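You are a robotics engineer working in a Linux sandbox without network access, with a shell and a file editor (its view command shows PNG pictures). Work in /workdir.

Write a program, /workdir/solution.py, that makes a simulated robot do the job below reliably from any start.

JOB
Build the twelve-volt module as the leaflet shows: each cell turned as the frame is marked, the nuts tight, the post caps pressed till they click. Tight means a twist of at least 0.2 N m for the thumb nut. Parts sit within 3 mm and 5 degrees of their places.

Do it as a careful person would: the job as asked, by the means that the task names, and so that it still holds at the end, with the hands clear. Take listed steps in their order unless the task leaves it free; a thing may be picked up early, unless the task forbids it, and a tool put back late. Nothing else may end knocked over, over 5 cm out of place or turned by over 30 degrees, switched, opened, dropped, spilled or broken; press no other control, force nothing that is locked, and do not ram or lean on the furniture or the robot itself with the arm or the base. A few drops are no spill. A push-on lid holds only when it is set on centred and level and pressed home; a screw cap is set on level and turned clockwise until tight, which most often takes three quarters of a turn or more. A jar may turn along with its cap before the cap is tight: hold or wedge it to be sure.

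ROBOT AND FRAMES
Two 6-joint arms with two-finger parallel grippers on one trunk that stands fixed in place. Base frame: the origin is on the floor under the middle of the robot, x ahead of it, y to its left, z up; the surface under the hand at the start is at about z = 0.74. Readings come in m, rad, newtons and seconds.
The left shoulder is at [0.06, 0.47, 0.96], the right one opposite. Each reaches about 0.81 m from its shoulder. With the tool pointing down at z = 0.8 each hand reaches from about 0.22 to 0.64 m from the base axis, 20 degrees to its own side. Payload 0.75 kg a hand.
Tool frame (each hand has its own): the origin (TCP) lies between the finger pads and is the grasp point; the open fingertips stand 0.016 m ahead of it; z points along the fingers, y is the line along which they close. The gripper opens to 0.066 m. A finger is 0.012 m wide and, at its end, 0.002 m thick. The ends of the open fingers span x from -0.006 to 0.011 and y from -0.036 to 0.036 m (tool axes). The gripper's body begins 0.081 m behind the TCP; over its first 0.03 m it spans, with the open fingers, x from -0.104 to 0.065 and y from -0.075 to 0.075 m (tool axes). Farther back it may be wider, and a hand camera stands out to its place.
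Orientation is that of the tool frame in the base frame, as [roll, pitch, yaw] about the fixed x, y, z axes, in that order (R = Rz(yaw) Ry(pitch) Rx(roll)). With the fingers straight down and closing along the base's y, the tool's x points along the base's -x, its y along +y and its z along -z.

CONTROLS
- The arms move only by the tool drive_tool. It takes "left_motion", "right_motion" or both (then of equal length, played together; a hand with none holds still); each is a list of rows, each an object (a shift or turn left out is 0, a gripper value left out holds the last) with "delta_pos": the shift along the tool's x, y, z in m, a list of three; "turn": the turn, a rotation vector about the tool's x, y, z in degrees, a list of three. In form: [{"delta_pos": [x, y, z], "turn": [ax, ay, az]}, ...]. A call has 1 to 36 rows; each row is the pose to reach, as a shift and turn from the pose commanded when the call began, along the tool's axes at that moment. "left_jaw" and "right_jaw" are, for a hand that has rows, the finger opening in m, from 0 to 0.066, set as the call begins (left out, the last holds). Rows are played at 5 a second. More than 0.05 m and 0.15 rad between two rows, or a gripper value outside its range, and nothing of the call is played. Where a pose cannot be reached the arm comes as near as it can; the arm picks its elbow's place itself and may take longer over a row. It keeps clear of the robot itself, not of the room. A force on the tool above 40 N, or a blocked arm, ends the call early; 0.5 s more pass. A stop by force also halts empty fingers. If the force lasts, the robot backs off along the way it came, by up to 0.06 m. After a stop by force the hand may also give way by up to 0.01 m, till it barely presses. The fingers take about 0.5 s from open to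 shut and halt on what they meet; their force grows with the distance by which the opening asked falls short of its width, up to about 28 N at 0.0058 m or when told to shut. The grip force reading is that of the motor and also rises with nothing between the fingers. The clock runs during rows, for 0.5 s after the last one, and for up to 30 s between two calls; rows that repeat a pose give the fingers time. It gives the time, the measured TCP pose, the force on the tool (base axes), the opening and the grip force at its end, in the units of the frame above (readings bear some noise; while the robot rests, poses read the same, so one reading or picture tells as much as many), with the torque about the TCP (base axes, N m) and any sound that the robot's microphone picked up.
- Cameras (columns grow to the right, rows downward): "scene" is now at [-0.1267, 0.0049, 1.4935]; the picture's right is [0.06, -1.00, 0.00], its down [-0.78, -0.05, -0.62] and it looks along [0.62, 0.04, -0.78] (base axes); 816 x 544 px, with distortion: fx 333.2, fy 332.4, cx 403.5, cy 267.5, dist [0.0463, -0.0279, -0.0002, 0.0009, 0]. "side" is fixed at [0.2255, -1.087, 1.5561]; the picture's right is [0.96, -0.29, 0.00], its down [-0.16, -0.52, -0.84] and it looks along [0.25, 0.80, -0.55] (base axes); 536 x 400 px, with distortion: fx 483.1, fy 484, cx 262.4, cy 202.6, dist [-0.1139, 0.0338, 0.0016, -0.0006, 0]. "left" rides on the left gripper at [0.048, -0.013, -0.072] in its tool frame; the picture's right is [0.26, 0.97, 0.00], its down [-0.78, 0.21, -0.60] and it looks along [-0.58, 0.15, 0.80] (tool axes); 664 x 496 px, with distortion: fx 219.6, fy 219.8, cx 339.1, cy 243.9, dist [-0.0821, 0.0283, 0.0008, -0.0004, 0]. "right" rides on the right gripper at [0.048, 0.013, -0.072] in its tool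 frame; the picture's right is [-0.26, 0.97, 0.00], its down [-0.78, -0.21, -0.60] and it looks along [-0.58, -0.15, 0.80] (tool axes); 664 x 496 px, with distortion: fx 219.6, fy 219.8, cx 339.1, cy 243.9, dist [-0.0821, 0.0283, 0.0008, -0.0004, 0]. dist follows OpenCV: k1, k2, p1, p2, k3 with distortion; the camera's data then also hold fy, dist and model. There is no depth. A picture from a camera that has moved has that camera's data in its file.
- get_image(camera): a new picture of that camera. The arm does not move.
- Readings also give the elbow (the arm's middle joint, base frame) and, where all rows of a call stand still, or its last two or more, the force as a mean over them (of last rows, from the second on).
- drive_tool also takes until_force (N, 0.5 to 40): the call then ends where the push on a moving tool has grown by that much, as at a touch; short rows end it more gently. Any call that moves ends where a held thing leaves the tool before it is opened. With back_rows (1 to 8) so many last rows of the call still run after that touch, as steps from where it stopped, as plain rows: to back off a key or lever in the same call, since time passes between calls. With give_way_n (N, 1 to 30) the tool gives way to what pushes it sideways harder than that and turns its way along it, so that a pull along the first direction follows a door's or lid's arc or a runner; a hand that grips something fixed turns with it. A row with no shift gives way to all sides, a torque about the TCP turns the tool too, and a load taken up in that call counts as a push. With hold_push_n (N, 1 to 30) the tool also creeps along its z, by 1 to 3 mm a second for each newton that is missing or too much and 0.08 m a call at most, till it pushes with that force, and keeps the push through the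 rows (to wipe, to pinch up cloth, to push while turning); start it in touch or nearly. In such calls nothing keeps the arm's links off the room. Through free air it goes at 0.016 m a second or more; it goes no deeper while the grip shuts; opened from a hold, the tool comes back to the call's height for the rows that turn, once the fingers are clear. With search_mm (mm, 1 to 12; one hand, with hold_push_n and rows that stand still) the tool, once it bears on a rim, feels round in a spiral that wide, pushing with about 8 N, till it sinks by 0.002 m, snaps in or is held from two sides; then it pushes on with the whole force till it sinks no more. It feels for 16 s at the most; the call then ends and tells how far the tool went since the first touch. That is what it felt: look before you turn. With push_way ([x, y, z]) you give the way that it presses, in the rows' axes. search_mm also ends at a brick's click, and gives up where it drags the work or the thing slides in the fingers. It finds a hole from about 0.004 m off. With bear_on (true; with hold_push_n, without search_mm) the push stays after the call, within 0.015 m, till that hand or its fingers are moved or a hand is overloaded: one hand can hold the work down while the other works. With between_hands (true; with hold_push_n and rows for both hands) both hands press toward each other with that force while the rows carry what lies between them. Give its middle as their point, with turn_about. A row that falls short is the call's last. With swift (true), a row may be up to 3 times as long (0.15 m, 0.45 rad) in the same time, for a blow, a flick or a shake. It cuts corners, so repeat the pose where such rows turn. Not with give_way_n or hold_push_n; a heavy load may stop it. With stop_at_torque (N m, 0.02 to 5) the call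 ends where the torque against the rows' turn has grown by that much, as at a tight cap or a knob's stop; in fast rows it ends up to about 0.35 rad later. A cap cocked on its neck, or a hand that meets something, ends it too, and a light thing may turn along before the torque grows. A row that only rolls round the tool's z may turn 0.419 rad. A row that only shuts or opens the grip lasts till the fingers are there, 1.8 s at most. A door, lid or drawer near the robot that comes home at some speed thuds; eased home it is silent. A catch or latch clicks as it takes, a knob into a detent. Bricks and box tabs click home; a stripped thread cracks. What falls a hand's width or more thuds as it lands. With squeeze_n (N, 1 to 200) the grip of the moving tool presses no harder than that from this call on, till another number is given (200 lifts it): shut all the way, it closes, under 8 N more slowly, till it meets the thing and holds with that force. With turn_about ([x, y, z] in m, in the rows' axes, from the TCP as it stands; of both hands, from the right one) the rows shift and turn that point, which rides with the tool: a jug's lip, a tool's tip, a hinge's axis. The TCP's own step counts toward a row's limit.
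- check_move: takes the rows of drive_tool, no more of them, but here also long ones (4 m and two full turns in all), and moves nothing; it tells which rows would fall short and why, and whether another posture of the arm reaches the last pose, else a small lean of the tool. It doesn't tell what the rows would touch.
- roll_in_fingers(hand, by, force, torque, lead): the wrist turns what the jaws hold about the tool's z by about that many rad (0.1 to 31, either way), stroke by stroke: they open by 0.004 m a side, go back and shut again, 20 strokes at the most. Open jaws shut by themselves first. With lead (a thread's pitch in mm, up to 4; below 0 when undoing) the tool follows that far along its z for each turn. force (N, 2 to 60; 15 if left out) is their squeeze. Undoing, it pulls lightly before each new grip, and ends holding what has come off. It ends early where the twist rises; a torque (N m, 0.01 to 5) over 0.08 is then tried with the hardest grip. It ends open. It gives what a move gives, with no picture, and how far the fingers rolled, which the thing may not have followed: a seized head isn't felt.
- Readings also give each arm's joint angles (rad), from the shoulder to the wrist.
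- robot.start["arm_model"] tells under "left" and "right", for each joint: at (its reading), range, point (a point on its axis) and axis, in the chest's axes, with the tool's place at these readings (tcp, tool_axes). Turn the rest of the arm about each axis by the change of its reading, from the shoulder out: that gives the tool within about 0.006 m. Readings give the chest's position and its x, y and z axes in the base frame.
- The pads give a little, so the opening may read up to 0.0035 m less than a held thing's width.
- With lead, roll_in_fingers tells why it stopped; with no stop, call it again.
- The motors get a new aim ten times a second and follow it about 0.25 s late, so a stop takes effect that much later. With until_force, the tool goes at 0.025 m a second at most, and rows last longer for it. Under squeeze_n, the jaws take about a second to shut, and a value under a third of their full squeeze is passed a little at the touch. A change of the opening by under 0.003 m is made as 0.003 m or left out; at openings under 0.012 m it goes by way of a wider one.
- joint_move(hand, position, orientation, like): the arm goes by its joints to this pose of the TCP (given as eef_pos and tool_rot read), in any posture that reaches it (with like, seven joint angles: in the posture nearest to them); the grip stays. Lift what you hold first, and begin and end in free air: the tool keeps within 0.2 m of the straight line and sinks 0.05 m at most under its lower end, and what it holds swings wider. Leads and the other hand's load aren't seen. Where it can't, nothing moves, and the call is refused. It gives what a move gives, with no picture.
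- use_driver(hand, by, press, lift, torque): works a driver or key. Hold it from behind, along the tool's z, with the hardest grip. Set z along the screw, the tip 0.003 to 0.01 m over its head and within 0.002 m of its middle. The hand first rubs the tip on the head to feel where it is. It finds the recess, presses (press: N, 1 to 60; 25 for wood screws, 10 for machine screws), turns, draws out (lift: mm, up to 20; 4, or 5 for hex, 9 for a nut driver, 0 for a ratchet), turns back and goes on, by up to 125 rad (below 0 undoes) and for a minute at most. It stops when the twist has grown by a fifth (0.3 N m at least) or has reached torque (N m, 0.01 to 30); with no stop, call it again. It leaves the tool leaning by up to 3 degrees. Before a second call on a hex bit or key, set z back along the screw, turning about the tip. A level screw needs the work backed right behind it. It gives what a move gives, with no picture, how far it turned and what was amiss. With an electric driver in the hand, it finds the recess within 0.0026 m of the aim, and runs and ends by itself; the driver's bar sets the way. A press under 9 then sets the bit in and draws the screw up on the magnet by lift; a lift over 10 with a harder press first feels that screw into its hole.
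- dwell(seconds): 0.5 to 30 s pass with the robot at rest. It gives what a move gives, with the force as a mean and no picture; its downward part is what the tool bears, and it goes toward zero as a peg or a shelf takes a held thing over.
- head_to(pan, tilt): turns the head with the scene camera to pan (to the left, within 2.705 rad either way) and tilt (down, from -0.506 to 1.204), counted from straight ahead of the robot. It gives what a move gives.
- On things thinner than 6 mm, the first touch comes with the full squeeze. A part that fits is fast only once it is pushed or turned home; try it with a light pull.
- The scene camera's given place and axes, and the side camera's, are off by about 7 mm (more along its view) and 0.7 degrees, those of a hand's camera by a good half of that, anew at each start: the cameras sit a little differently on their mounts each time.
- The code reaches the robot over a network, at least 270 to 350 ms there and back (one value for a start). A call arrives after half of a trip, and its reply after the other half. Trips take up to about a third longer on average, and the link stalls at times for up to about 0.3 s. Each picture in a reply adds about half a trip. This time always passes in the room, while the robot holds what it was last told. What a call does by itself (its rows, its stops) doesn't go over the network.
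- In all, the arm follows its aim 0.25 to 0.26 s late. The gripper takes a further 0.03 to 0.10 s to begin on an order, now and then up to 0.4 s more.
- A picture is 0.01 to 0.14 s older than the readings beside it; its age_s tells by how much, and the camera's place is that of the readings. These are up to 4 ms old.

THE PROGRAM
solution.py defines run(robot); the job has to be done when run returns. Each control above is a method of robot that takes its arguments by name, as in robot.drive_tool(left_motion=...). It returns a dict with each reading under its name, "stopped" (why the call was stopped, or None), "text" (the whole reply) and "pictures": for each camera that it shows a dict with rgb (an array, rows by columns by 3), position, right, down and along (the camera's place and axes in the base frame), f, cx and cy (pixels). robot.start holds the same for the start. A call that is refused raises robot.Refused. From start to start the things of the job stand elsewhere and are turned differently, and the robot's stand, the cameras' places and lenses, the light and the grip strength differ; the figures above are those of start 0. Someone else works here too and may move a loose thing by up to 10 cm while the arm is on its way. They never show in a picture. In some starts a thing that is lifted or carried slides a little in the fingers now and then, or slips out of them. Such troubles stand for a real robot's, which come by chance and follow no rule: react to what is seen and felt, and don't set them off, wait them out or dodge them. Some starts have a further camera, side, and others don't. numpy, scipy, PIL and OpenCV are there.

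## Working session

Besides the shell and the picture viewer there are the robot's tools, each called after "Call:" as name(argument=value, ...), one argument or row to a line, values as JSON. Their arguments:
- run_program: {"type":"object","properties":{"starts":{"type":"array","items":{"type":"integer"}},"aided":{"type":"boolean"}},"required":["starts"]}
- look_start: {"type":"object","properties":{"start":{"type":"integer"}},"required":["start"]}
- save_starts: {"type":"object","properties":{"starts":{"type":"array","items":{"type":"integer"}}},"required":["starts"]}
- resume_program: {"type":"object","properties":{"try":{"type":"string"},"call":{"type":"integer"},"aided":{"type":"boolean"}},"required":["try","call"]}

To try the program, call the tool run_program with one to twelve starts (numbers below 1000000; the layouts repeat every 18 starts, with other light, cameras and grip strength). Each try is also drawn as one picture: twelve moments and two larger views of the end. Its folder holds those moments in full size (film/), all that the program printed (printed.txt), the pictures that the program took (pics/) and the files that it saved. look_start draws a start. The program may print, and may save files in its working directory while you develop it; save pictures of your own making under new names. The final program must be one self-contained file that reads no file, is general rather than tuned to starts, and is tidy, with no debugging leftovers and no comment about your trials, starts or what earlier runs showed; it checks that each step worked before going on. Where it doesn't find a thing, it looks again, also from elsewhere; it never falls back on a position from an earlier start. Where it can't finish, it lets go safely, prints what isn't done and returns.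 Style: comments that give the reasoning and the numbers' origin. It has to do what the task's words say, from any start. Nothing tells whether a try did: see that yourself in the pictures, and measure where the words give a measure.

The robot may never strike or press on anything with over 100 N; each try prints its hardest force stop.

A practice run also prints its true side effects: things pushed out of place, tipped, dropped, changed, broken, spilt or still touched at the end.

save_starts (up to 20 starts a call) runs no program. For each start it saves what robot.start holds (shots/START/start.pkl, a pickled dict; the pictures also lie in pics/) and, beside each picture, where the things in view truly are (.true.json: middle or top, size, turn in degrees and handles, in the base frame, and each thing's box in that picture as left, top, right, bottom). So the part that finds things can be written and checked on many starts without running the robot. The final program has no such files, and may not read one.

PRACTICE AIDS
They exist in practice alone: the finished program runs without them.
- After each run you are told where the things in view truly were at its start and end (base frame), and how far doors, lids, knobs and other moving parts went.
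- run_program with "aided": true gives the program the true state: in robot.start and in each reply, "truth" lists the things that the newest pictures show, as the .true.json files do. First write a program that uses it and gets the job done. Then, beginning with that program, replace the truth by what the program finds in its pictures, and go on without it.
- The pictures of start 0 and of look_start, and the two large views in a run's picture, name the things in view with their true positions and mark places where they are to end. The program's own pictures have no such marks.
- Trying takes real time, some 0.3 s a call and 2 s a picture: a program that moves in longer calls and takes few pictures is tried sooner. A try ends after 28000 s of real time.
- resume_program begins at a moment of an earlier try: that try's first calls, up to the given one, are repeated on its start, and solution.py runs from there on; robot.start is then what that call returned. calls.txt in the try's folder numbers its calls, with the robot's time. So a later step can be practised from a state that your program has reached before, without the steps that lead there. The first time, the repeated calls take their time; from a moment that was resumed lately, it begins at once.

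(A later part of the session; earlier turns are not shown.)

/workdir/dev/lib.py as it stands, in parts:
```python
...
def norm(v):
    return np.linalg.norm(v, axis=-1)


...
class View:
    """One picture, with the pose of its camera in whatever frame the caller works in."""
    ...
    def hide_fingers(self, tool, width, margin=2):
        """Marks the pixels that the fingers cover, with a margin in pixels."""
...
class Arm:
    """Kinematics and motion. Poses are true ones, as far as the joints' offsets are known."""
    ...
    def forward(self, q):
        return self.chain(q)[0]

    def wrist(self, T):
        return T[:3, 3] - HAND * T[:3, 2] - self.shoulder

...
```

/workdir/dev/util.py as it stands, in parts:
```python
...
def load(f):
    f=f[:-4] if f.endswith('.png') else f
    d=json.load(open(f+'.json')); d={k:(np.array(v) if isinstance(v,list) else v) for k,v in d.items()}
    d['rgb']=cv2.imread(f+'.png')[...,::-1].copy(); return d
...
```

```bash
cd /workdir && grep -v '   seen' runs/009_start0/say.txt | cut -c1-170 | head -90; echo; tail -32 runs/009_start5/say.txt | cut -c1-200 | grep -v '^ '
```

```text
[  4    6.4]    brass red-post cell [0.06 0.54 0.06 0.05]
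[  4    6.4]    brass black-post cell [0.35 0.02 0.02]
[  6   14.5] fingers left 1.000 [ 2.69  1.14 -2.12]
[  8   16.4] fingers left 1.000 [ 2.66  1.14 -2.07]
[ 10   18.4] fingers left 0.934 [ 2.64  1.11 -2.04]
[ 12   21.2]    direct frame 0.562 432 [-15.1   -1.6    2.26   1.52  -0.59  -2.82]
[ 12   21.2]    spot 0.030 0.742 0.984 445 [-15.35  -1.55   1.76   1.45  -1.64  -2.85]
[ 12   21.2]    learn left [ 0.    0.    1.77  1.41 -1.69  0.  ] 0.938
[ 14   24.5]    direct frame 0.971 480 [ 0.63  1.12  0.18  0.09 -0.14 -0.06]
[ 14   24.5]    learn left [ 0.65  1.07  0.34  0.16 -0.16 -0.05] 0.704
[ 16   29.1]    direct frame 0.939 429 [-1.57 -1.34 -2.19  0.04  0.62  0.15]
[ 16   29.1]    learn left [-1.27 -0.9  -1.82  0.13  0.55  0.11] 1.934
[ 19   34.8] fingers right 1.000 [-0.01 -2.04  2.96]
[ 21   36.8] fingers right 1.000 [-0.03 -2.05  2.98]
[ 23   38.8] fingers right 0.964 [-0.05 -2.01  2.98]
[ 25   42.1]    direct frame 0.845 453 [ 4.81  5.06 -0.21 -1.02 -0.15  1.6 ]
[ 25   42.1]    learn right [ 4.28  4.52 -0.3  -1.04  0.1   1.69] 1.369
[ 27   45.1]    direct frame 0.886 501 [ 1.18 -1.01 -0.86  0.17 -0.45 -0.1 ]
[ 27   45.1]    learn right [ 1.14 -1.04 -0.56  0.04 -0.32 -0.13] 0.600
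[ 29   49.7]    direct frame 0.958 406 [-0.88  1.35 -0.52 -0.19  0.48 -0.  ]
[ 29   49.7]    learn right [-0.57  1.09 -0.48 -0.19  0.38 -0.03] 1.430
[ 30   53.3] offsets [ 13.8   -0.36   0.92 -32.72   5.86 -22.2 ] [-1.1   0.69  0.22  6.7  -7.87 18.55] [3.25 3.88 6.5  3.31 4.81 8.98 3.28 3.75 6.34 3.37 4.94 9.01 1.55 1
[ 30   53.3] shift [-16.36   2.15   0.  ]
[ 30   53.3] CHECKPOINT prepared 0
[ 30   53.3] slide [537.61  13.31 740.12] -> [390. 170. 740.] 16 ['red cap', 'black cap', 'black cap']
[ 30   53.3] bring red cap left 0 [399.94 116.84 740.  ] -> [320. 360. 740.]
[ 32   56.6]    direct red cap 0.959 98 [ 2.71 -1.51  1.53  0.15 -0.1  -0.01]
[ 34   58.8]    direct red cap 0.980 98 [ 0.11  0.11 -0.25 -0.07  0.14  0.01]
[ 35   60.7]    at grasp red cap [ 0.13 -0.26 -0.3   0.07  0.06  0.14]
[ 36   62.2]    shut 0.020 27.200
[ 38   65.7]    held red cap 0.778 45 [-1.16  0.58  6.84  0.82 11.68 -0.2 ]
[ 39   67.9]    set down red cap [ 1.21 -0.76 -0.83 -0.09  0.1   0.07]
[ 41   71.0] slide [537.61  13.31 740.12] -> [390. 170. 740.] 16 ['black cap', 'black cap']
[ 41   71.0] bring black cap left 0 [387.63  47.31 740.  ] -> [360. 400. 740.]
[ 43   74.7]    direct black cap 1.000 58 [ 2.58 -1.5  -0.8   0.06  0.2  -0.01]
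[ 45   77.0]    direct black cap 0.952 63 [-0.25  0.11  0.54  0.05  0.15  0.02]
[ 49   83.3]    at grasp black cap [-0.38  1.09 -1.95  0.22  0.04 -0.2 ]
[ 50   84.8]    shut 0.022 27.600
[ 52   88.7]    held black cap 1.000 24 [-0.19  0.01  0.06 -0.58 -1.63 -0.02]
[ 53   91.1]    set down black cap [ 1.01 -0.28 -0.38 -0.24 -0.24  0.25]
[ 55   94.4] slide [537.61  13.31 740.12] -> [390. 170. 740.] 16 []
[ 55   94.4] drag left 30 [390. 170. 740.]
[ 57   98.6]    direct frame 0.788 335 [ 0.17 -1.11  0.48  0.24  0.32  0.37]
[ 57   98.6]    learn left [-0.16 -0.37  0.6   0.1   0.59  0.3 ] 3.776
[ 59  100.9]    direct frame 0.639 302 [-0.17  0.44 -0.19 -0.19 -0.63 -0.35]
[ 59  100.9]    spot 0.030 0.478 0.247 279 [ 2.39 24.61  0.78  0.03  0.2  -0.17]
[ 59  100.9]    spot 0.140 0.522 0.264 246 [ 2.75 34.03  4.73  0.09 -0.72 -0.13]
[ 59  100.9]    spot 0.140 0.328 0.065 123 [-96.35  98.91   1.41   0.05  -0.69 130.14]
[ 59  100.9]    spot 0.140 0.300 0.049 143 [ -91.34  -29.79   -0.59    0.12   -0.33 -122.63]
[ 60  104.2]    at grasp frame [ 1.31 -1.31 -0.22 -0.14 -0.14  0.32]
[ 61  105.6]    shut 0.011 27.700
[ 62  110.1]    lag [ 2.39  5.82  4.    0.16 -0.15  1.09] 0.011
[ 64  112.6]    lag [ 3.21  1.65  3.86  0.13 -0.37  1.31] 0.011
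[ 67  116.3]    direct frame 0.570 356 [ 5.29 -0.47  0.5  -0.14 -1.05  0.22]
[ 67  116.3]    spot 0.030 0.559 0.730 378 [ 7.2  -0.85  0.42  0.02  0.35  0.3 ]
[ 67  116.3]    learn left [ 0.    0.    0.42  0.02  0.35 -0.  ] 1.179
[ 67  116.3] bring red-post cell left 25 [658.63 212.78 740.  ] -> [560. 200. 740.]
[ 69  119.6]    direct red-post cell 0.706 201 [-1.6  -4.9  -0.58  0.04  0.18  0.15]
[ 71  121.8]    direct red-post cell 0.711 204 [ 0.08 -0.28 -0.1  -0.14 -0.03 -0.09]
[ 72  123.8]    at grasp red-post cell [ 0.41  0.05 -0.8   0.09 -0.31  0.15]
[ 73  125.3]    shut 0.034 28.400
[ 74  127.1] STOPPED drive_tool stopped in row 5 (left hand): the force on the tool passed its limit at 40 N (the readings are from after the stop); the commanded pose is
[ 74  127.1] TEXT drive_tool stops so far: 1, the hardest at 40 N | stopped in row 5 (left hand): the force on the tool passed its limit at 40 N (the readings are from af
[ 74  127.1] Traceback (most recent call last):
  File "solution.py", line 1629, in harness
    body(job); print('ended well at',CLOCK[0],CALLS[0])
    ~~~~^^^^^
  File "solution.py", line 1638, in body
    job.fit(kind,seat); break
    ~~~~~~~^^^^^^^^^^^
  File "solution.py", line 1587, in fit
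    _, grasp = self.fetch(kind, seat)
               ~~~~~~~~~~^^^^^^^^^^^^
  File "solution.py", line 1552, in fetch
    self.bring_near(stock[0], from_above)
    ~~~~~~~~~~~~~~~^^^^^^^^^^^^^^^^^^^^^^
  File "solution.py", line 1397, in bring_near
    self.set_down(arm, spot, grasp)
    ~~~~~~~~~~~~~^^^^^^^^^^^^^^^^^^
  File "solution.py", line 1379, in set_down
    self.travel(arm, raised(spot @ inv(thing.local), 0.022))
    ~~~~~~~~~~~^^^^^^^^^^^^^^^^^^^^^^^^^^^^^^^^^^^^^^^^^^^^^
  File "solution.py", line 1282, in travel
    arm.move(*corners, goal, **options)
    ~~~~~~~~^^^^^^^^^^^^^^^^^^^^^^^^^^^
  File "solution.py", line 935, in move
    raise Setback(f'the {self.name} arm stopped: {stopped}')
<run_path>.Setback: the left arm stopped: stopped in row 5 (left hand): the force on the tool passed its limit at 40 N (the readings are from after the stop); the command


[ 83  136.3]    down 0.609 [2.7, -2.2, 15.8] 0.034
[ 87  140.4]    direct frame 0.869 475 [-0.06 -0.19  0.68  0.15  0.36  0.1 ]
[ 87  140.4]    learn left [ 0.    0.    0.12  0.15 -0.05 -0.  ] 0.233
[ 87  140.4] truth [('module fr', [0.458, 0.171, 0.762], -103.0, 0), ('red-post ', [0.481, 0.236, 0.802], -103.0, 0), ('two-stud ', [0.587, 0.389, 0.79], 108.0, 0), ('two-stud ', [0.646, 0.472, 0.79],
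[ 87  140.4] CHECKPOINT step 1
[ 87  140.4] take cell [586.36 392.84 740.  ]
[ 89  143.5]    direct cell 0.940 150 [ 3.36 -2.6   0.33 -0.1   0.19  0.86]
[ 91  145.6]    direct cell 0.891 147 [ 0.13  0.13 -0.29  0.1  -0.37  0.07]
[ 96  153.3]    at grasp cell [-1.08  1.48 -0.77  0.14  0.25  0.23]
[ 97  154.8]    shut 0.034 21.700
[ 98  156.9] STOPPED drive_tool stopped in row 6 (left hand): the arm was blocked; the commanded pose is now the measured one
[ 98  156.9] TEXT drive_tool stops so far: 1 | stopped in row 6 (left hand): the arm was blocked; the commanded pose is now the measured one
[ 98  156.9] Traceback (most recent call last):
<run_path>.Setback: the left arm stopped: stopped in row 6 (left hand): the arm was blocked; the commanded pose is now the measured one
```

View /workdir/runs/009_start1/film.png

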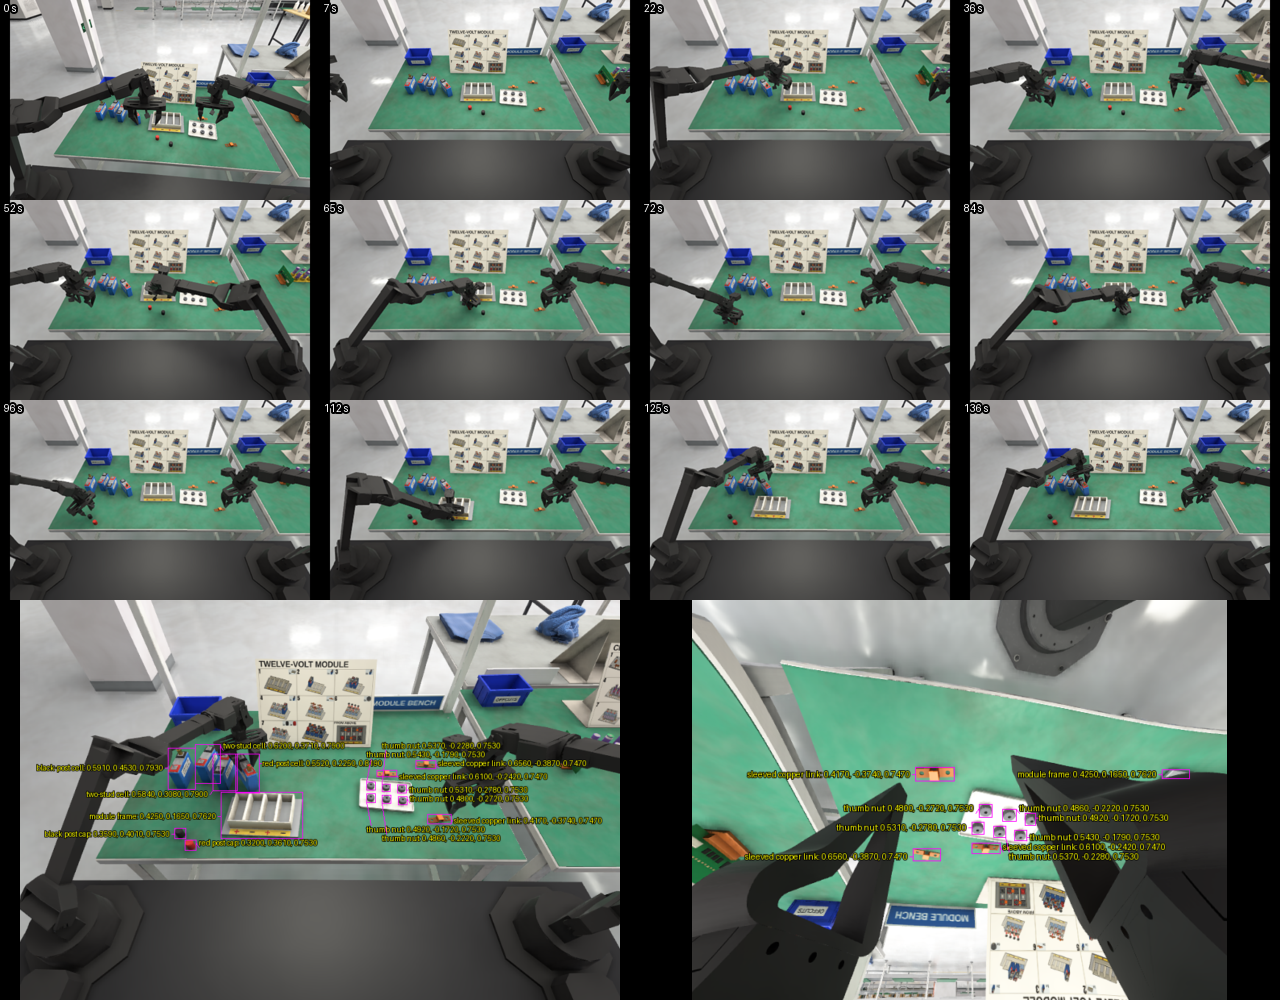

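```bash
cd /workdir/dev && cat > rl.py <<'E'
from util import *; import pickle,os
from lib import *
np.set_printoptions(precision=1,suppress=True,linewidth=200)
class Run:
    def __init__(s,name):
        s.dir=f'/workdir/runs/{name}'; d=pickle.load(open(s.dir+'/log.pkl','rb')); s.log=d['log']; s.rep={r['call']:r for r in d['replies']}
        calls=[c for c,r in s.rep.items() if r['name']=='get_image']; fs=sorted(f for f in glob.glob(s.dir+'/pics/*.png') if not os.path.basename(f).startswith('000'))
        fs.sort(key=lambda f:int(os.path.basename(f).split('_')[0])); s.files=dict(zip(calls[::-1],fs[::-1])); s.looks={l['call']:l for l in s.log if l['what'] in('look','scene')}
    def view(s,call):
        l=s.looks[call]; v=View(load(s.files[call]),l['camera'])
        if 'tool' in l: v.hide_fingers(l['tool'],l['width'])
        return v
    def fits(s,call): return [l for l in s.log if l['what']=='fit' and l['call']==call]
    def truth(s,call): return s.rep[call]['reply'].get('truth') or []
class FakeRobot: start=pickle.load(open('/workdir/shots/0/start.pkl','rb'))
ARM={n:Arm(FakeRobot,n) for n in('left','right')}
E
python3 - <<'E'
from rl import *
for n in ('009_start0','009_start1','009_start5'):
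    r=Run(n); print(n)
    for l in r.log:
        if l['what']=='follow' and l['arm']=='left' and l['call']>(66 if n!='009_start5' else 70):
            p=r.rep[l['call']]['reply']; a=ARM['left']; T=a.forward(l['q'])
            print(l['call'],l['held'],'R %.3f'%norm(a.wrist(T)),'z %.3f'%T[2,3],'F',p['left_force'],'e',(l['q']-l['aim'])*1e3,'miss',(l['q']-l['want'])*1e3,l['way'].astype(int),len(r.rep[l['call']]['kw']['left_motion']))
print(r.rep[98]['kw']['left_motion'][:8]); print(r.rep[98]['reply']['text'][:900])
E
```

```text
009_start0
68 None R 0.580 z 0.892 F [-15.1, 9.3, -1.5] e [-2.7  3.2 24.9  1.3 -8.2  1.4] miss [ 0.2 -3.7 10.2 -0.9 -4.1  4.2] [ 1  1 -1 -1  1  1] 9
70 None R 0.583 z 0.859 F [-15.9, 7.5, 0.5] e [ 0.4  5.8 18.3 -4.4  3.1  5.4] miss [ 3.2  0.7 -1.5 -0.1 -4.2  2.9] [ 0  1 -1  1 -1 -1] 4
72 None R 0.584 z 0.823 F [-15.5, 7.3, 1.7] e [-3.9  5.5 23.3  2.9 -1.2 -4. ] miss [-1.1  0.1  4.2  7.2 -6.4 -7.9] [ 1  1 -1  1 -1 -1] 3
74 red-post cell R 0.580 z 0.822 F [-17.2, 10.4, -2.8] e [-0.  31.3 12.4  0.5 -2.1 -0.4] miss [  -3.9  397.3 -691.3  310.3  444.3 -808.7] [ 1  1  1 -1 -1  1] 12
009_start1
67 None R 0.578 z 0.855 F [4.4, -1.4, 4.1] e [ 1.8 10.  -8.6  4.2 10.1  1. ] miss [-2.9  7.2 -4.7  0.8  1.9 -0.3] [-1  1  1 -1 -1 -1] 4
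69 None R 0.573 z 0.819 F [-6.4, 2.5, 1.9] e [-1.8 13.4 -8.7 -4.3 10.3 -0.1] miss [ 1.5  6.9 -2.4  1.   1.1 -1.2] [ 1  1  1  1 -1 -1] 4
70 None R 0.572 z 0.819 F [2.4, -1.1, -5.6] e [ 4.9 59.5 -5.2 -2.4  6.9  0.8] miss [ 1.6  5.   2.3  2.8 -2.8  1.4] [-1 -1  1  0 -1  1] 3
71 None R 0.574 z 0.829 F [-2.5, 1.0, -6.0] e [ 0.9 54.1  7.4  2.7  1.   0.5] miss [ -3.2  -3.  -16.   -1.1  13.1  -0.1] [-1 -1 -1 -1  1 -1] 3
72 None R 0.572 z 0.822 F [4.7, -1.9, 3.1] e [-0.3  5.4  3.1 -6.5  0.1  3.6] miss [ 2.3 -4.5  9.4 -1.7 -8.2  3.1] [ 1  1  1  1 -1  0] 3
74 red-post cell R 0.577 z 0.846 F [-16.8, 8.4, -6.5] e [ 0.5 31.2  6.9 -1.2 -0.7  0.3] miss [  98.4  544.  -793.    -7.3  353.9 -526.4] [-1 -1  1  1 -1  1] 10
009_start5
71 red-post cell R 0.504 z 0.889 F [14.1, -7.6, -6.6] e [ 4.5 62.2  1.3 -3.3 -1.9  0.2] miss [ 2.8 15.   1.8  0.9  7.2  3.9] [-1 -1  1  1  1  1] 8
73 red-post cell R 0.497 z 0.869 F [2.8, -0.6, -1.3] e [ 2.9 13.4 -1.7 -2.5  9.2  4.9] miss [-0.2 10.9 -2.1 -6.3  7.2  2.4] [-1  1  1 -1 -1 -1] 4
75 red-post cell R 0.496 z 0.870 F [12.0, -6.3, -7.1] e [ 2.2 63.6 -2.4 -1.3  8.9  4.6] miss [ 0.3  9.  -1.7  2.5  3.3  0.9] [ 0 -1  1  1 -1 -1] 3
77 red-post cell R 0.498 z 0.874 F [0.7, -0.7, -11.6] e [-2.9 60.5 18.5  3.8  0.2 -3.3] miss [ 0.2  1.3 -2.6  3.1  5.7 -1.6] [ 1 -1 -1 -1  1  1] 3
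79 red-post cell R 0.496 z 0.873 F [13.1, -6.8, -7.4] e [-2.3 60.5  0.2  4.   7.5 -2.7] miss [ 1.5  0.7  1.8  1.8  0.3 -0.2] [ 0 -1  1 -1 -1  0] 3
81 red-post cell R 0.497 z 0.871 F [-11.8, 7.4, -6.7] e [-2.2 11.6 23.4  1.7 -7.5 -0.8] miss [ 0.7  3.7  3.6 -1.5 -4.8  1. ] [ 0  1 -1 -1  1  0] 3
83 red-post cell R 0.489 z 0.830 F [2.7, -2.2, 15.8] e [ -0.3   5.3 -10.   -6.   24.3   1.3] miss [ 2.6 -4.4 -9.3 -3.4 17.   2.2] [ 0  1  1  1 -1  0] 8
86 None R 0.496 z 0.876 F [-1.7, 1.1, -6.6] e [-0.5 44.  17.5 -1.5 -6.9  1.4] miss [  0.1 -16.3  -4.1   0.9  -1.8   0.9] [ 0 -1 -1  0  1  0] 5
88 None R 0.550 z 0.898 F [-15.8, 2.9, -1.7] e [-4.5  7.7  9.4  1.3  1.2  3.8] miss [ -1.5  -2.1 -10.2  -1.1   7.2  -0.3] [ 1  1 -1 -1  1 -1] 8
90 None R 0.546 z 0.861 F [3.0, -1.1, 3.9] e [-4.2  5.1 -1.4  3.6  5.2  4.9] miss [ 1.4 -3.6 -0.7  1.7 -2.2  0.9] [ 0  1  1 -1 -1 -1] 3
92 None R 0.540 z 0.824 F [4.1, -0.2, 3.2] e [ 1.3  9.7 -9.7  3.1 12.5 -0.7] miss [-1.6  2.8 -8.7 -1.6  6.3 -5.1] [-1  1  1  0 -1 -1] 3
93 None R 0.539 z 0.828 F [11.1, -2.0, -3.3] e [-2.1 48.6 -3.7  0.2  3.8 -2.9] miss [ 1.6 -8.4  1.7  2.7 -5.6 -0.4] [ 1 -1  1  1 -1  1] 3
94 None R 0.539 z 0.825 F [-15.7, 2.1, -0.7] e [ 0.7  6.1 13.9  3.4 -2.6 -3.2] miss [-1.4 -2.2 -0.6  0.6 -0.2 -0.7] [-1  1 -1 -1  1  0] 3
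95 None R 0.539 z 0.825 F [-12.0, 1.5, 0.7] e [-1.9  6.1 12.3 -0.6 -2.   0.6] miss [ 1.  -1.2 -2.2 -3.4  0.4  3.1] [1 1 0 0 0 0] 2
96 None R 0.539 z 0.823 F [3.7, -0.7, 2.1] e [-1.1  6.5 -1.4  0.7 -0.6 -1. ] miss [ 1.8 -0.2  3.1  1.8  1.8 -2.9] [ 0  1  1  1  0 -1] 3
98 cell R 0.561 z 0.880 F [3.6, -0.9, -1.2] e [-0.5 29.8  5.6  1.4  2.  -1.1] miss [ 445.6  214.7 -324.    -0.2  199.4  -89. ] [-1  1  1  0 -1  1] 16
[{'delta_pos': [-0.008352901332349116, -0.005011539260133813, -0.028717871990744714], 'turn': [1.8304422430765317, -2.9924014733610345, -0.00988505619749585]}, {'delta_pos': [-0.006336971158719007, -0.003630364549711218, -0.06623278114213604], 'turn': [1.826646394315981, -2.9947111087512073, -0.025128362878934298]}, {'delta_pos': [-0.004287847959016378, -0.0022333643473545217, -0.103725120988434], 'turn': [1.823810649676203, -2.996411069097181, -0.04233419519529822]}, {'delta_pos': [-0.0022016901662591515, -0.0008202320752939696, -0.14118608679468903], 'turn': [1.8224000235930642, -2.9973057015925755, -0.06169827347851448]}, {'delta_pos': [-6.8812864535861e-05, 0.0006120847404719743, -0.17860218098343328], 'turn': [1.823026001245439, -2.9970379953671844, -0.08375306998345786]}, {'delta_pos': [0.0018211872137248175, -0.0006202645173378762, -0.1727531861996161], 'turn': [1.5464689045640216, -2.543459659149373, 0.2867908249069202]}, {'delta_pos': [0.03266478141929874, -0.023487909854603417, -0.17211727590527426], 'turn': [1.6032954532501293, -2.519778523164204, 5.429813248526078]}, {'delta_pos': [0.06344603035642515, -0.04638993408470039, -0.1711188451298291], 'turn': [1.6361335820193093, -2.4430177943288576, 10.525857012690238]}]
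time: 156.9
left_eef_pos: [0.5829, 0.3911, 0.8799]
left_tool_rot: [3.088, -0.08, -2.74]
left_force: [3.6, -0.9, -1.2]
left_moment: [-0.01, 0.17, -0.03]
left_width: 0.0338
left_gripper_force: 22.6
left_joint angles: [0.152, 0.778, 0.0, 0.97, -0.003, 1.491, 0.55]
left_elbow: [0.31, 0.4319, 1.1321]
right_eef_pos: [0.3103, -0.3433, 0.9448]
right_tool_rot: [3.102, -0.033, -2.798]
right_force: [0.6, -0.6, -0.4]
right_moment: [0.01, 0.0, -0.03]
right_width: 0.0657
right_gripper_force: 0.0
right_joint angles: [0.438, -0.157, 0.0, 2.143, 0.045, 1.185, 0.077]
right_elbow: [0.071, -0.465, 1.266]
left joints allow a turn about the tool's z of: [3.491, -2.443]
chest position: [0.0, 0.0, 0.96]
chest axes: [[1.0, 0.0, -0.0001], [0.0, 1.0, -0.0001], [0.0001, 0.0001, 1.0]]
head pan, tilt: [0.0, 0.867]
stops so far: 1
stopped in row 6 (left hand): the arm was blocked; the commanded pose is now the measure
```

```bash
cd /workdir; ls; ls src dev runs; wc -l src/* dev/*.py solution.py; cat build.py
```

```text
build.py
dev
pics
runs
shots
solution.py
src
start0
summ.py
dev:
an1.py
an2.py
ba_cell.py
ba_finger.py
ba_frame.py
base0.py
devtools.py
exp1.py
exp2.py
finger.pkl
finger2.pkl
fit_finger.py
fit_finger2.py
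he1.pkl
he1.py
he2.py
he3.py
he4.py
kin0.py
lib.py
logs.py
main1.py
mont.py
rl.py
small_items.pkl
t1.py
t2.py
t3.py
t4.py
t5.py
t6.py
t7.py
tune.py
tune2.py
tune3.py
tune_frame.py
tune_small.py
util.py
viz.py

runs:
002_start0
003_start0
004_start0
005_start0
006_start0
007_start1
007_start13
007_start2
007_start3
007_start5
007_start8
008_start0
008_start1
008_start3
008_start5
009_start0
009_start1
009_start5

src:
a_geometry.py
b_shapes.py
c_view.py
d_search.py
e_arm.py
f_bench.py
g_handling.py
h_job.py
    90 src/a_geometry.py
   319 src/b_shapes.py
   203 src/c_view.py
   105 src/d_search.py
   227 src/e_arm.py
   216 src/f_bench.py
   207 src/g_handling.py
   204 src/h_job.py
     9 dev/an1.py
    11 dev/an2.py
    28 dev/ba_cell.py
    19 dev/ba_finger.py
    26 dev/ba_frame.py
    54 dev/base0.py
    34 dev/devtools.py
    29 dev/exp1.py
    11 dev/exp2.py
    55 dev/fit_finger.py
    35 dev/fit_finger2.py
    26 dev/he1.py
     8 dev/he2.py
    35 dev/he3.py
     8 dev/he4.py
    20 dev/kin0.py
  1605 dev/lib.py
     8 dev/logs.py
    27 dev/main1.py
    12 dev/mont.py
    16 dev/rl.py
    10 dev/t1.py
    17 dev/t2.py
    14 dev/t3.py
    40 dev/t4.py
    19 dev/t5.py
    18 dev/t6.py
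    16 dev/t7.py
    21 dev/tune.py
    54 dev/tune2.py
    18 dev/tune3.py
    34 dev/tune_frame.py
    23 dev/tune_small.py
    37 dev/util.py
    14 dev/viz.py
  1643 solution.py
  5625 total
"""build.py -> dev/lib.py ; build.py dev extra.py... -> dev solution ; build.py final -> final solution"""
import glob,sys,re
src=''.join(open(f).read() for f in sorted(glob.glob('/workdir/src/*.py')))
dev=open('/workdir/dev/devtools.py').read()
open('/workdir/dev/lib.py','w').write(dev+src)
if len(sys.argv)>1:
    if sys.argv[1]=='final':
        out=''.join(l for l in src.splitlines(True) if '.debug' not in l and '# DEV' not in l)
    else:
        out=dev+src+''.join(open(f).read() for f in sys.argv[2:])
    open('/workdir/solution.py','w').write(out.rstrip()+'\n')
```

```bash
cd /workdir; cat src/a_geometry.py src/e_arm.py
```

```text
import functools
import itertools

import cv2
import numpy as np
from scipy import ndimage
from scipy.spatial import ConvexHull
from scipy.spatial.transform import Rotation

MM = 1e-3
DEG = np.pi / 180
TABLE = 0.74                # height of the bench, as the task gives it


class Setback(Exception):
    """A step did not go as it should; the caller may look again and retry."""


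class Moved(Setback):
    """A thing was seen, but not where the plan had it."""


# ------------------------------------------------------------------ poses (4 x 4 matrices)

def pose(R=np.eye(3), p=(0, 0, 0)):
    T = np.eye(4)
    T[:3, :3], T[:3, 3] = R, p
    return T


def inv(T):
    return pose(T[:3, :3].T, -T[:3, :3].T @ T[:3, 3])


def apply(T, points):
    return np.asarray(points, float) @ T[:3, :3].T + T[:3, 3]


def rot(vector):
    return Rotation.from_rotvec(vector).as_matrix()


def rotvec(R):
    return Rotation.from_matrix(R).as_rotvec()


def rot_y(a):
    c, s = np.cos(a), np.sin(a)
    return np.array([[c, 0, s], [0, 1, 0], [-s, 0, c]])


def rot_z(a):
    c, s = np.cos(a), np.sin(a)
    return np.array([[c, -s, 0], [s, c, 0], [0, 0, 1]])


def upright(x, y, z, yaw=0.0):
    return pose(rot_z(yaw), (x, y, z))


def shifted(T, d):
    return pose(T[:3, :3], T[:3, 3] + d)


def yaw_of(T):
    return np.arctan2(T[1, 0] - T[0, 1], T[0, 0] + T[1, 1])


def tilt_of(T):
    return np.arccos(np.clip(T[2, 2], -1, 1))


def wrap(a, period=2 * np.pi):
    return (a + period / 2) % period - period / 2


def nudged(T, d):
    """T shifted by d[:3] and turned by d[3:] about its own origin, both along the outer axes."""
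    return pose(rot(d[3:]) @ T[:3, :3], T[:3, 3] + d[:3])


def difference(A, B):
    """The six numbers d for which nudged(B, d) is A."""
    return np.r_[A[:3, 3] - B[:3, 3], rotvec(A[:3, :3] @ B[:3, :3].T)]


def norm(v):
    return np.linalg.norm(v, axis=-1)


# ------------------------------------------------------------------ the arms

# Lengths and ranges are those of the robot's arm model, less a margin for the joints' play.
# The joints: waist, shoulder, elbow, forearm roll, wrist pitch, tool roll. A wrist pitch near
# zero is left out, since the two rolls line up there.
SHOULDERS = {'left': (0.06, 0.47, 0.96), 'right': (0.06, -0.47, 0.96)}
UPPER_ARM, FOREARM, HAND = np.array([0.0595, 0, 0.3]), 0.3, 0.1998
LOWEST = np.array([-2.0, -1.2, 0.3, -2.0, 0.3, -2.95])
HIGHEST = np.array([2.0, 1.2, 2.7, 2.0, 2.12, 2.95])
REACH = 0.598               # from shoulder to wrist; 0.606 is the straight arm
DOWN = np.diag([-1., 1, -1])


def hand_pose(p, yaw=0.0, lean=(0, 0, 0)):
    """Fingers down and closing along y, then turned by yaw, then leant by a rotation vector."""
    return pose(rot(lean) @ rot_z(yaw) @ DOWN, p)


def lean_of(T):
    axis = np.cross([0, 0, -1], T[:3, 2])
    return axis / np.sinc(np.arccos(np.clip(-T[2, 2], -1, 1)) / np.pi)


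class Arm:
    """Kinematics and motion. Poses are true ones, as far as the joints' offsets are known."""

    def __init__(self, robot, name):
        self.robot, self.name, self.shoulder = robot, name, np.array(SHOULDERS[name])
        self.offsets = np.zeros(6)          # true joint angles less their readings
        self.learnt = np.zeros((2, 6))      # corrections to play(), rising and falling
        self.held = None
        self.note(robot.start)
        self.aim, self.adrift = self.angles, True
        self.told_mount = inv(self.tool) @ told_pose(robot.start['pictures'][name])
        self.mount = self.told_mount

    def chain(self, q):
        """The tool's pose, and a point on and the direction of each joint's axis."""
        upper = rot_z(q[0]) @ rot_y(q[1])
        fore = upper @ rot_y(q[2]) @ rot_z(q[3])
        R = fore @ rot_y(q[4]) @ rot_z(q[5])
        elbow = self.shoulder + upper @ UPPER_ARM
        wrist = elbow + FOREARM * fore[:, 2]
        return (pose(R, wrist + HAND * R[:, 2]),
                np.array([self.shoulder, self.shoulder, elbow, wrist, wrist, wrist]),
                np.array([[0, 0, 1], upper[:, 1], upper[:, 1], fore[:, 2], fore[:, 1], R[:, 2]]))

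    def forward(self, q):
        return self.chain(q)[0]

    def wrist(self, T):
        return T[:3, 3] - HAND * T[:3, 2] - self.shoulder

    def inverse(self, T):
        """Joint angles for a pose, with the elbow up."""
        w, upper = self.wrist(T), norm(UPPER_ARM)
        crank = np.arctan2(UPPER_ARM[0], UPPER_ARM[2])
        bend = np.arccos(np.clip((w @ w - upper ** 2 - FOREARM ** 2) / (2 * upper * FOREARM), -1, 1))
        waist = np.arctan2(w[1], w[0])
        shoulder = (np.arctan2(norm(w[:2]), w[2]) - crank
                    - np.arctan2(FOREARM * np.sin(bend), upper + FOREARM * np.cos(bend)))
        M = (rot_z(waist) @ rot_y(shoulder + bend + crank)).T @ T[:3, :3]
        return np.array([waist, shoulder, bend + crank, np.arctan2(M[1, 2], M[0, 2]),
                         np.arccos(np.clip(M[2, 2], -1, 1)), np.arctan2(M[2, 1], -M[2, 0])])

    def readings_for(self, T):
        q = self.inverse(T) - self.offsets
        return np.r_[q[:5], wrap(q[5])]

    def reaches(self, T, spare=0.0):
        if norm(self.wrist(T)) > REACH - spare:
            return False
        q = self.readings_for(T)
        return ((q > LOWEST + spare) & (q < HIGHEST - spare)).all()

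    def leant_into_reach(self, T):
        """T, leant about the TCP just enough to bring the wrist within reach."""
        if norm(self.wrist(T)) <= REACH:
            return T
        out = T[:3, 3] - self.shoulder
        allowed = np.arccos(min(1, (out @ out + HAND ** 2 - REACH ** 2) / (2 * HAND * norm(out))))
        axis = np.cross(T[:3, 2], out)
        excess = np.arccos(T[:3, 2] @ out / norm(out)) - allowed
        return nudged(T, np.r_[0, 0, 0, axis / norm(axis) * excess])

    def sway(self, point):
        """How a pose at this point, riding on the tool, changes with each joint (6 x 6)."""
        _, points, axes = self.chain(self.angles + self.offsets)
        return np.c_[np.cross(axes, point - points), axes].T

    @property
    def tool(self):
        return self.forward(self.angles + self.offsets)

    def note(self, reply):
        R = Rotation.from_euler('xyz', reply[self.name + '_tool_rot']).as_matrix()
        self.angles = self.inverse(pose(R, reply[self.name + '_eef_pos']))
        self.width = reply[self.name + '_width']
        return reply

    def play(self, q):
        """Reading less command of each joint after it has risen (row 0) and fallen (row 1).

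        Friction grows with a joint's load, so the shoulder's play grows with the reach.
        """
        T = self.forward(q)
        reach = norm((T[:3, 3] - HAND / 2 * T[:3, 2] - self.shoulder)[:2])
        return self.learnt + 1e-3 * np.array([[-3, 4, 0, -4, -4, -4], [3, 95 * reach, 13, 4, 4, 4]])

    def unwound_yaw(self, T):
        """The tool's yaw, counted so that a turn between two of them stays in the roll's range."""
        q = self.readings_for(T)
        return q[0] - q[5] + wrap(yaw_of(rot(-lean_of(T)) @ T[:3, :3] @ DOWN) - q[0] + q[5])

    def line(self, A, B, pace, ease=False):
        """Poses on the straight way from A to B, pace apart; with ease, closer at the end."""
        a, b = (np.r_[T[:3, 3], self.unwound_yaw(T), lean_of(T)] for T in (A, B))
        n = int(max(norm((b - a)[:3]) / pace, norm((b - a)[3:]) / 0.135)) + 1
        steps = np.arange(1., n + 1)
        if ease:
            steps = np.r_[steps[:-1], n - 0.25, n]
        return [self.leant_into_reach(hand_pose(c[:3], c[3], c[4:]))
                for c in a + np.outer(steps / n, b - a)]

    def drive(self, aims, jaw=None, **options):
        """Commands these joint angles in turn, in as many rows and calls as the limits ask."""
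        steps = [self.aim]
        for aim in aims:
            d = difference(self.forward(aim), self.forward(steps[-1]))
            n = int(max(norm(d[:3]) / 0.048, norm(d[3:]) / 0.147)) + 1
            steps += list(np.linspace(steps[-1], aim, n + 1)[1:])
        if jaw is not None:
            options[self.name + '_jaw'] = float(np.clip(jaw, 0, 0.066))
        for first in range(1, len(steps), 36):
            back, chunk = inv(self.forward(self.aim)), steps[first:first + 36]
            rows = [{'delta_pos': M[:3, 3].tolist(), 'turn': (rotvec(M[:3, :3]) / DEG).tolist()}
                    for M in (back @ self.forward(aim) for aim in chunk)]
            reply = self.note(self.robot.drive_tool(**{self.name + '_motion': rows}, **options))
            self.aim = chunk[-1]
            if reply['stopped'] or 'hold_push_n' in options:
                self.lose_aim()
            if reply['stopped']:
                break
        return reply

    def lose_aim(self):
        """For when the robot has changed its own command: the next free move shows where to."""
        self.aim, self.adrift = self.angles - self.play(self.angles).mean(0), True

    def follow(self, goals, pace=0.04, free=True, **options):
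        """Goes through the goals, with each joint's command ahead of it by its play.

        free: nothing is touched, so what is left over shows the play.
        """
        aims, aim, anchor, way, start = [], self.aim, self.angles, np.zeros(6), self.tool
        for goal in goals:
            for k, T in enumerate(self.line(start, goal, pace, ease=goal is goals[-1])):
                q = self.readings_for(T)
                moved = np.abs(q - anchor) > 1e-3
                way = np.where(moved, np.sign(q - anchor), way)
                aim = np.where(way == 0, aim, q - np.where(way > 0, *self.play(q)))
                # Take up the slack first, or the joints would not set off together.
                slack = np.where(way == 0, aim, aim - (q - anchor))
                if k == 0 and np.abs(slack - (aims[-1] if aims else self.aim)).max() > 0.01:
                    aims.append(slack)
                aims.append(aim)
                anchor = np.where(moved, q, anchor)
            start = goal
        reply = self.drive(aims, **options)
        LOG.append(dict(what='follow', arm=self.name, q=self.angles, aim=self.aim, want=q, way=way, free=free, adrift=self.adrift, learnt=self.learnt.copy(), held=self.held and self.held.kind, call=CALLS[0]))  # DEV
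        if free and not reply['stopped']:
            miss = self.angles - self.aim - np.where(way > 0, *self.play(self.angles))
            if self.adrift:
                self.aim, self.adrift = self.aim + miss * (way != 0), False
            else:
                self.learnt += 0.5 * np.clip(miss, -0.02, 0.02) * np.array([way > 0, way < 0])
        return reply

    def move(self, *goals, within=None, **options):
        """A free move, repeated while the TCP ends farther than within from the last goal."""
        for _ in range(5):
            stopped = self.follow(goals, **options)['stopped']
            if stopped:
                raise Setback(f'the {self.name} arm stopped: {stopped}')
            miss = difference(self.leant_into_reach(goals[-1]), self.tool)
            if within is None or max(norm(miss[:3]), 0.06 * norm(miss[3:])) < within:
                return
            goals = goals[-1:]

    def jump(self, T):
        """A move by joints, in free air. It also makes the command known again."""
        aim = self.readings_for(T)
        goal = self.forward(aim)
        self.note(self.robot.joint_move(
            hand=self.name, position=goal[:3, 3].tolist(),
            orientation=Rotation.from_matrix(goal[:3, :3]).as_euler('xyz').tolist()))
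        self.aim, self.adrift = aim, False

    def jaws(self, width, **options):
        return self.drive([self.aim] * 2, jaw=width, **options)

    def look(self):
        picture = self.robot.get_image(camera=self.name)['pictures'][self.name]
        self.angles = self.inverse(told_pose(picture) @ inv(self.told_mount))
        view = View(picture, self.tool @ self.mount)
        view.hide_fingers(self.tool, self.width)
        LOG.append(dict(what='look', arm=self.name, camera=view.camera, tool=self.tool, width=self.width, q=self.angles, call=CALLS[0]))  # DEV
        return view

    def calibrate_camera(self):
        """Finds how the camera sits on the hand from the fingertips' edges at three openings."""
        # The task gives the camera's errors: some 4 mm and 0.4 degrees.
        fit = Fit(np.eye(4), np.diag(np.repeat([4 * MM, 0.4 * DEG], 3) ** 2))
        for width, spans in ((0.066, (24, 12, 5, 2)), (0.045, (5, 2)), (0.024, (5, 2))):
            if abs(self.width - width) > MM:
                self.jaws(width)
            view = self.look()
            view.camera, view.hidden[:] = self.told_mount, 0
            fingers = [(SHAPES['finger -'], upright(0, -self.width / 2, 0)),
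                       (SHAPES['finger +'], upright(0, self.width / 2, 0))]
            fit = refine(view, fit.T, fingers, fit.covariance, spans=spans)
            say('fingers', self.name, fit.support, fit.T[:3, 3] / MM)  # DEV
            if fit.support < 0.5:
                raise Setback('the fingertips do not show clearly')
        self.mount = inv(fit.T) @ self.told_mount
```

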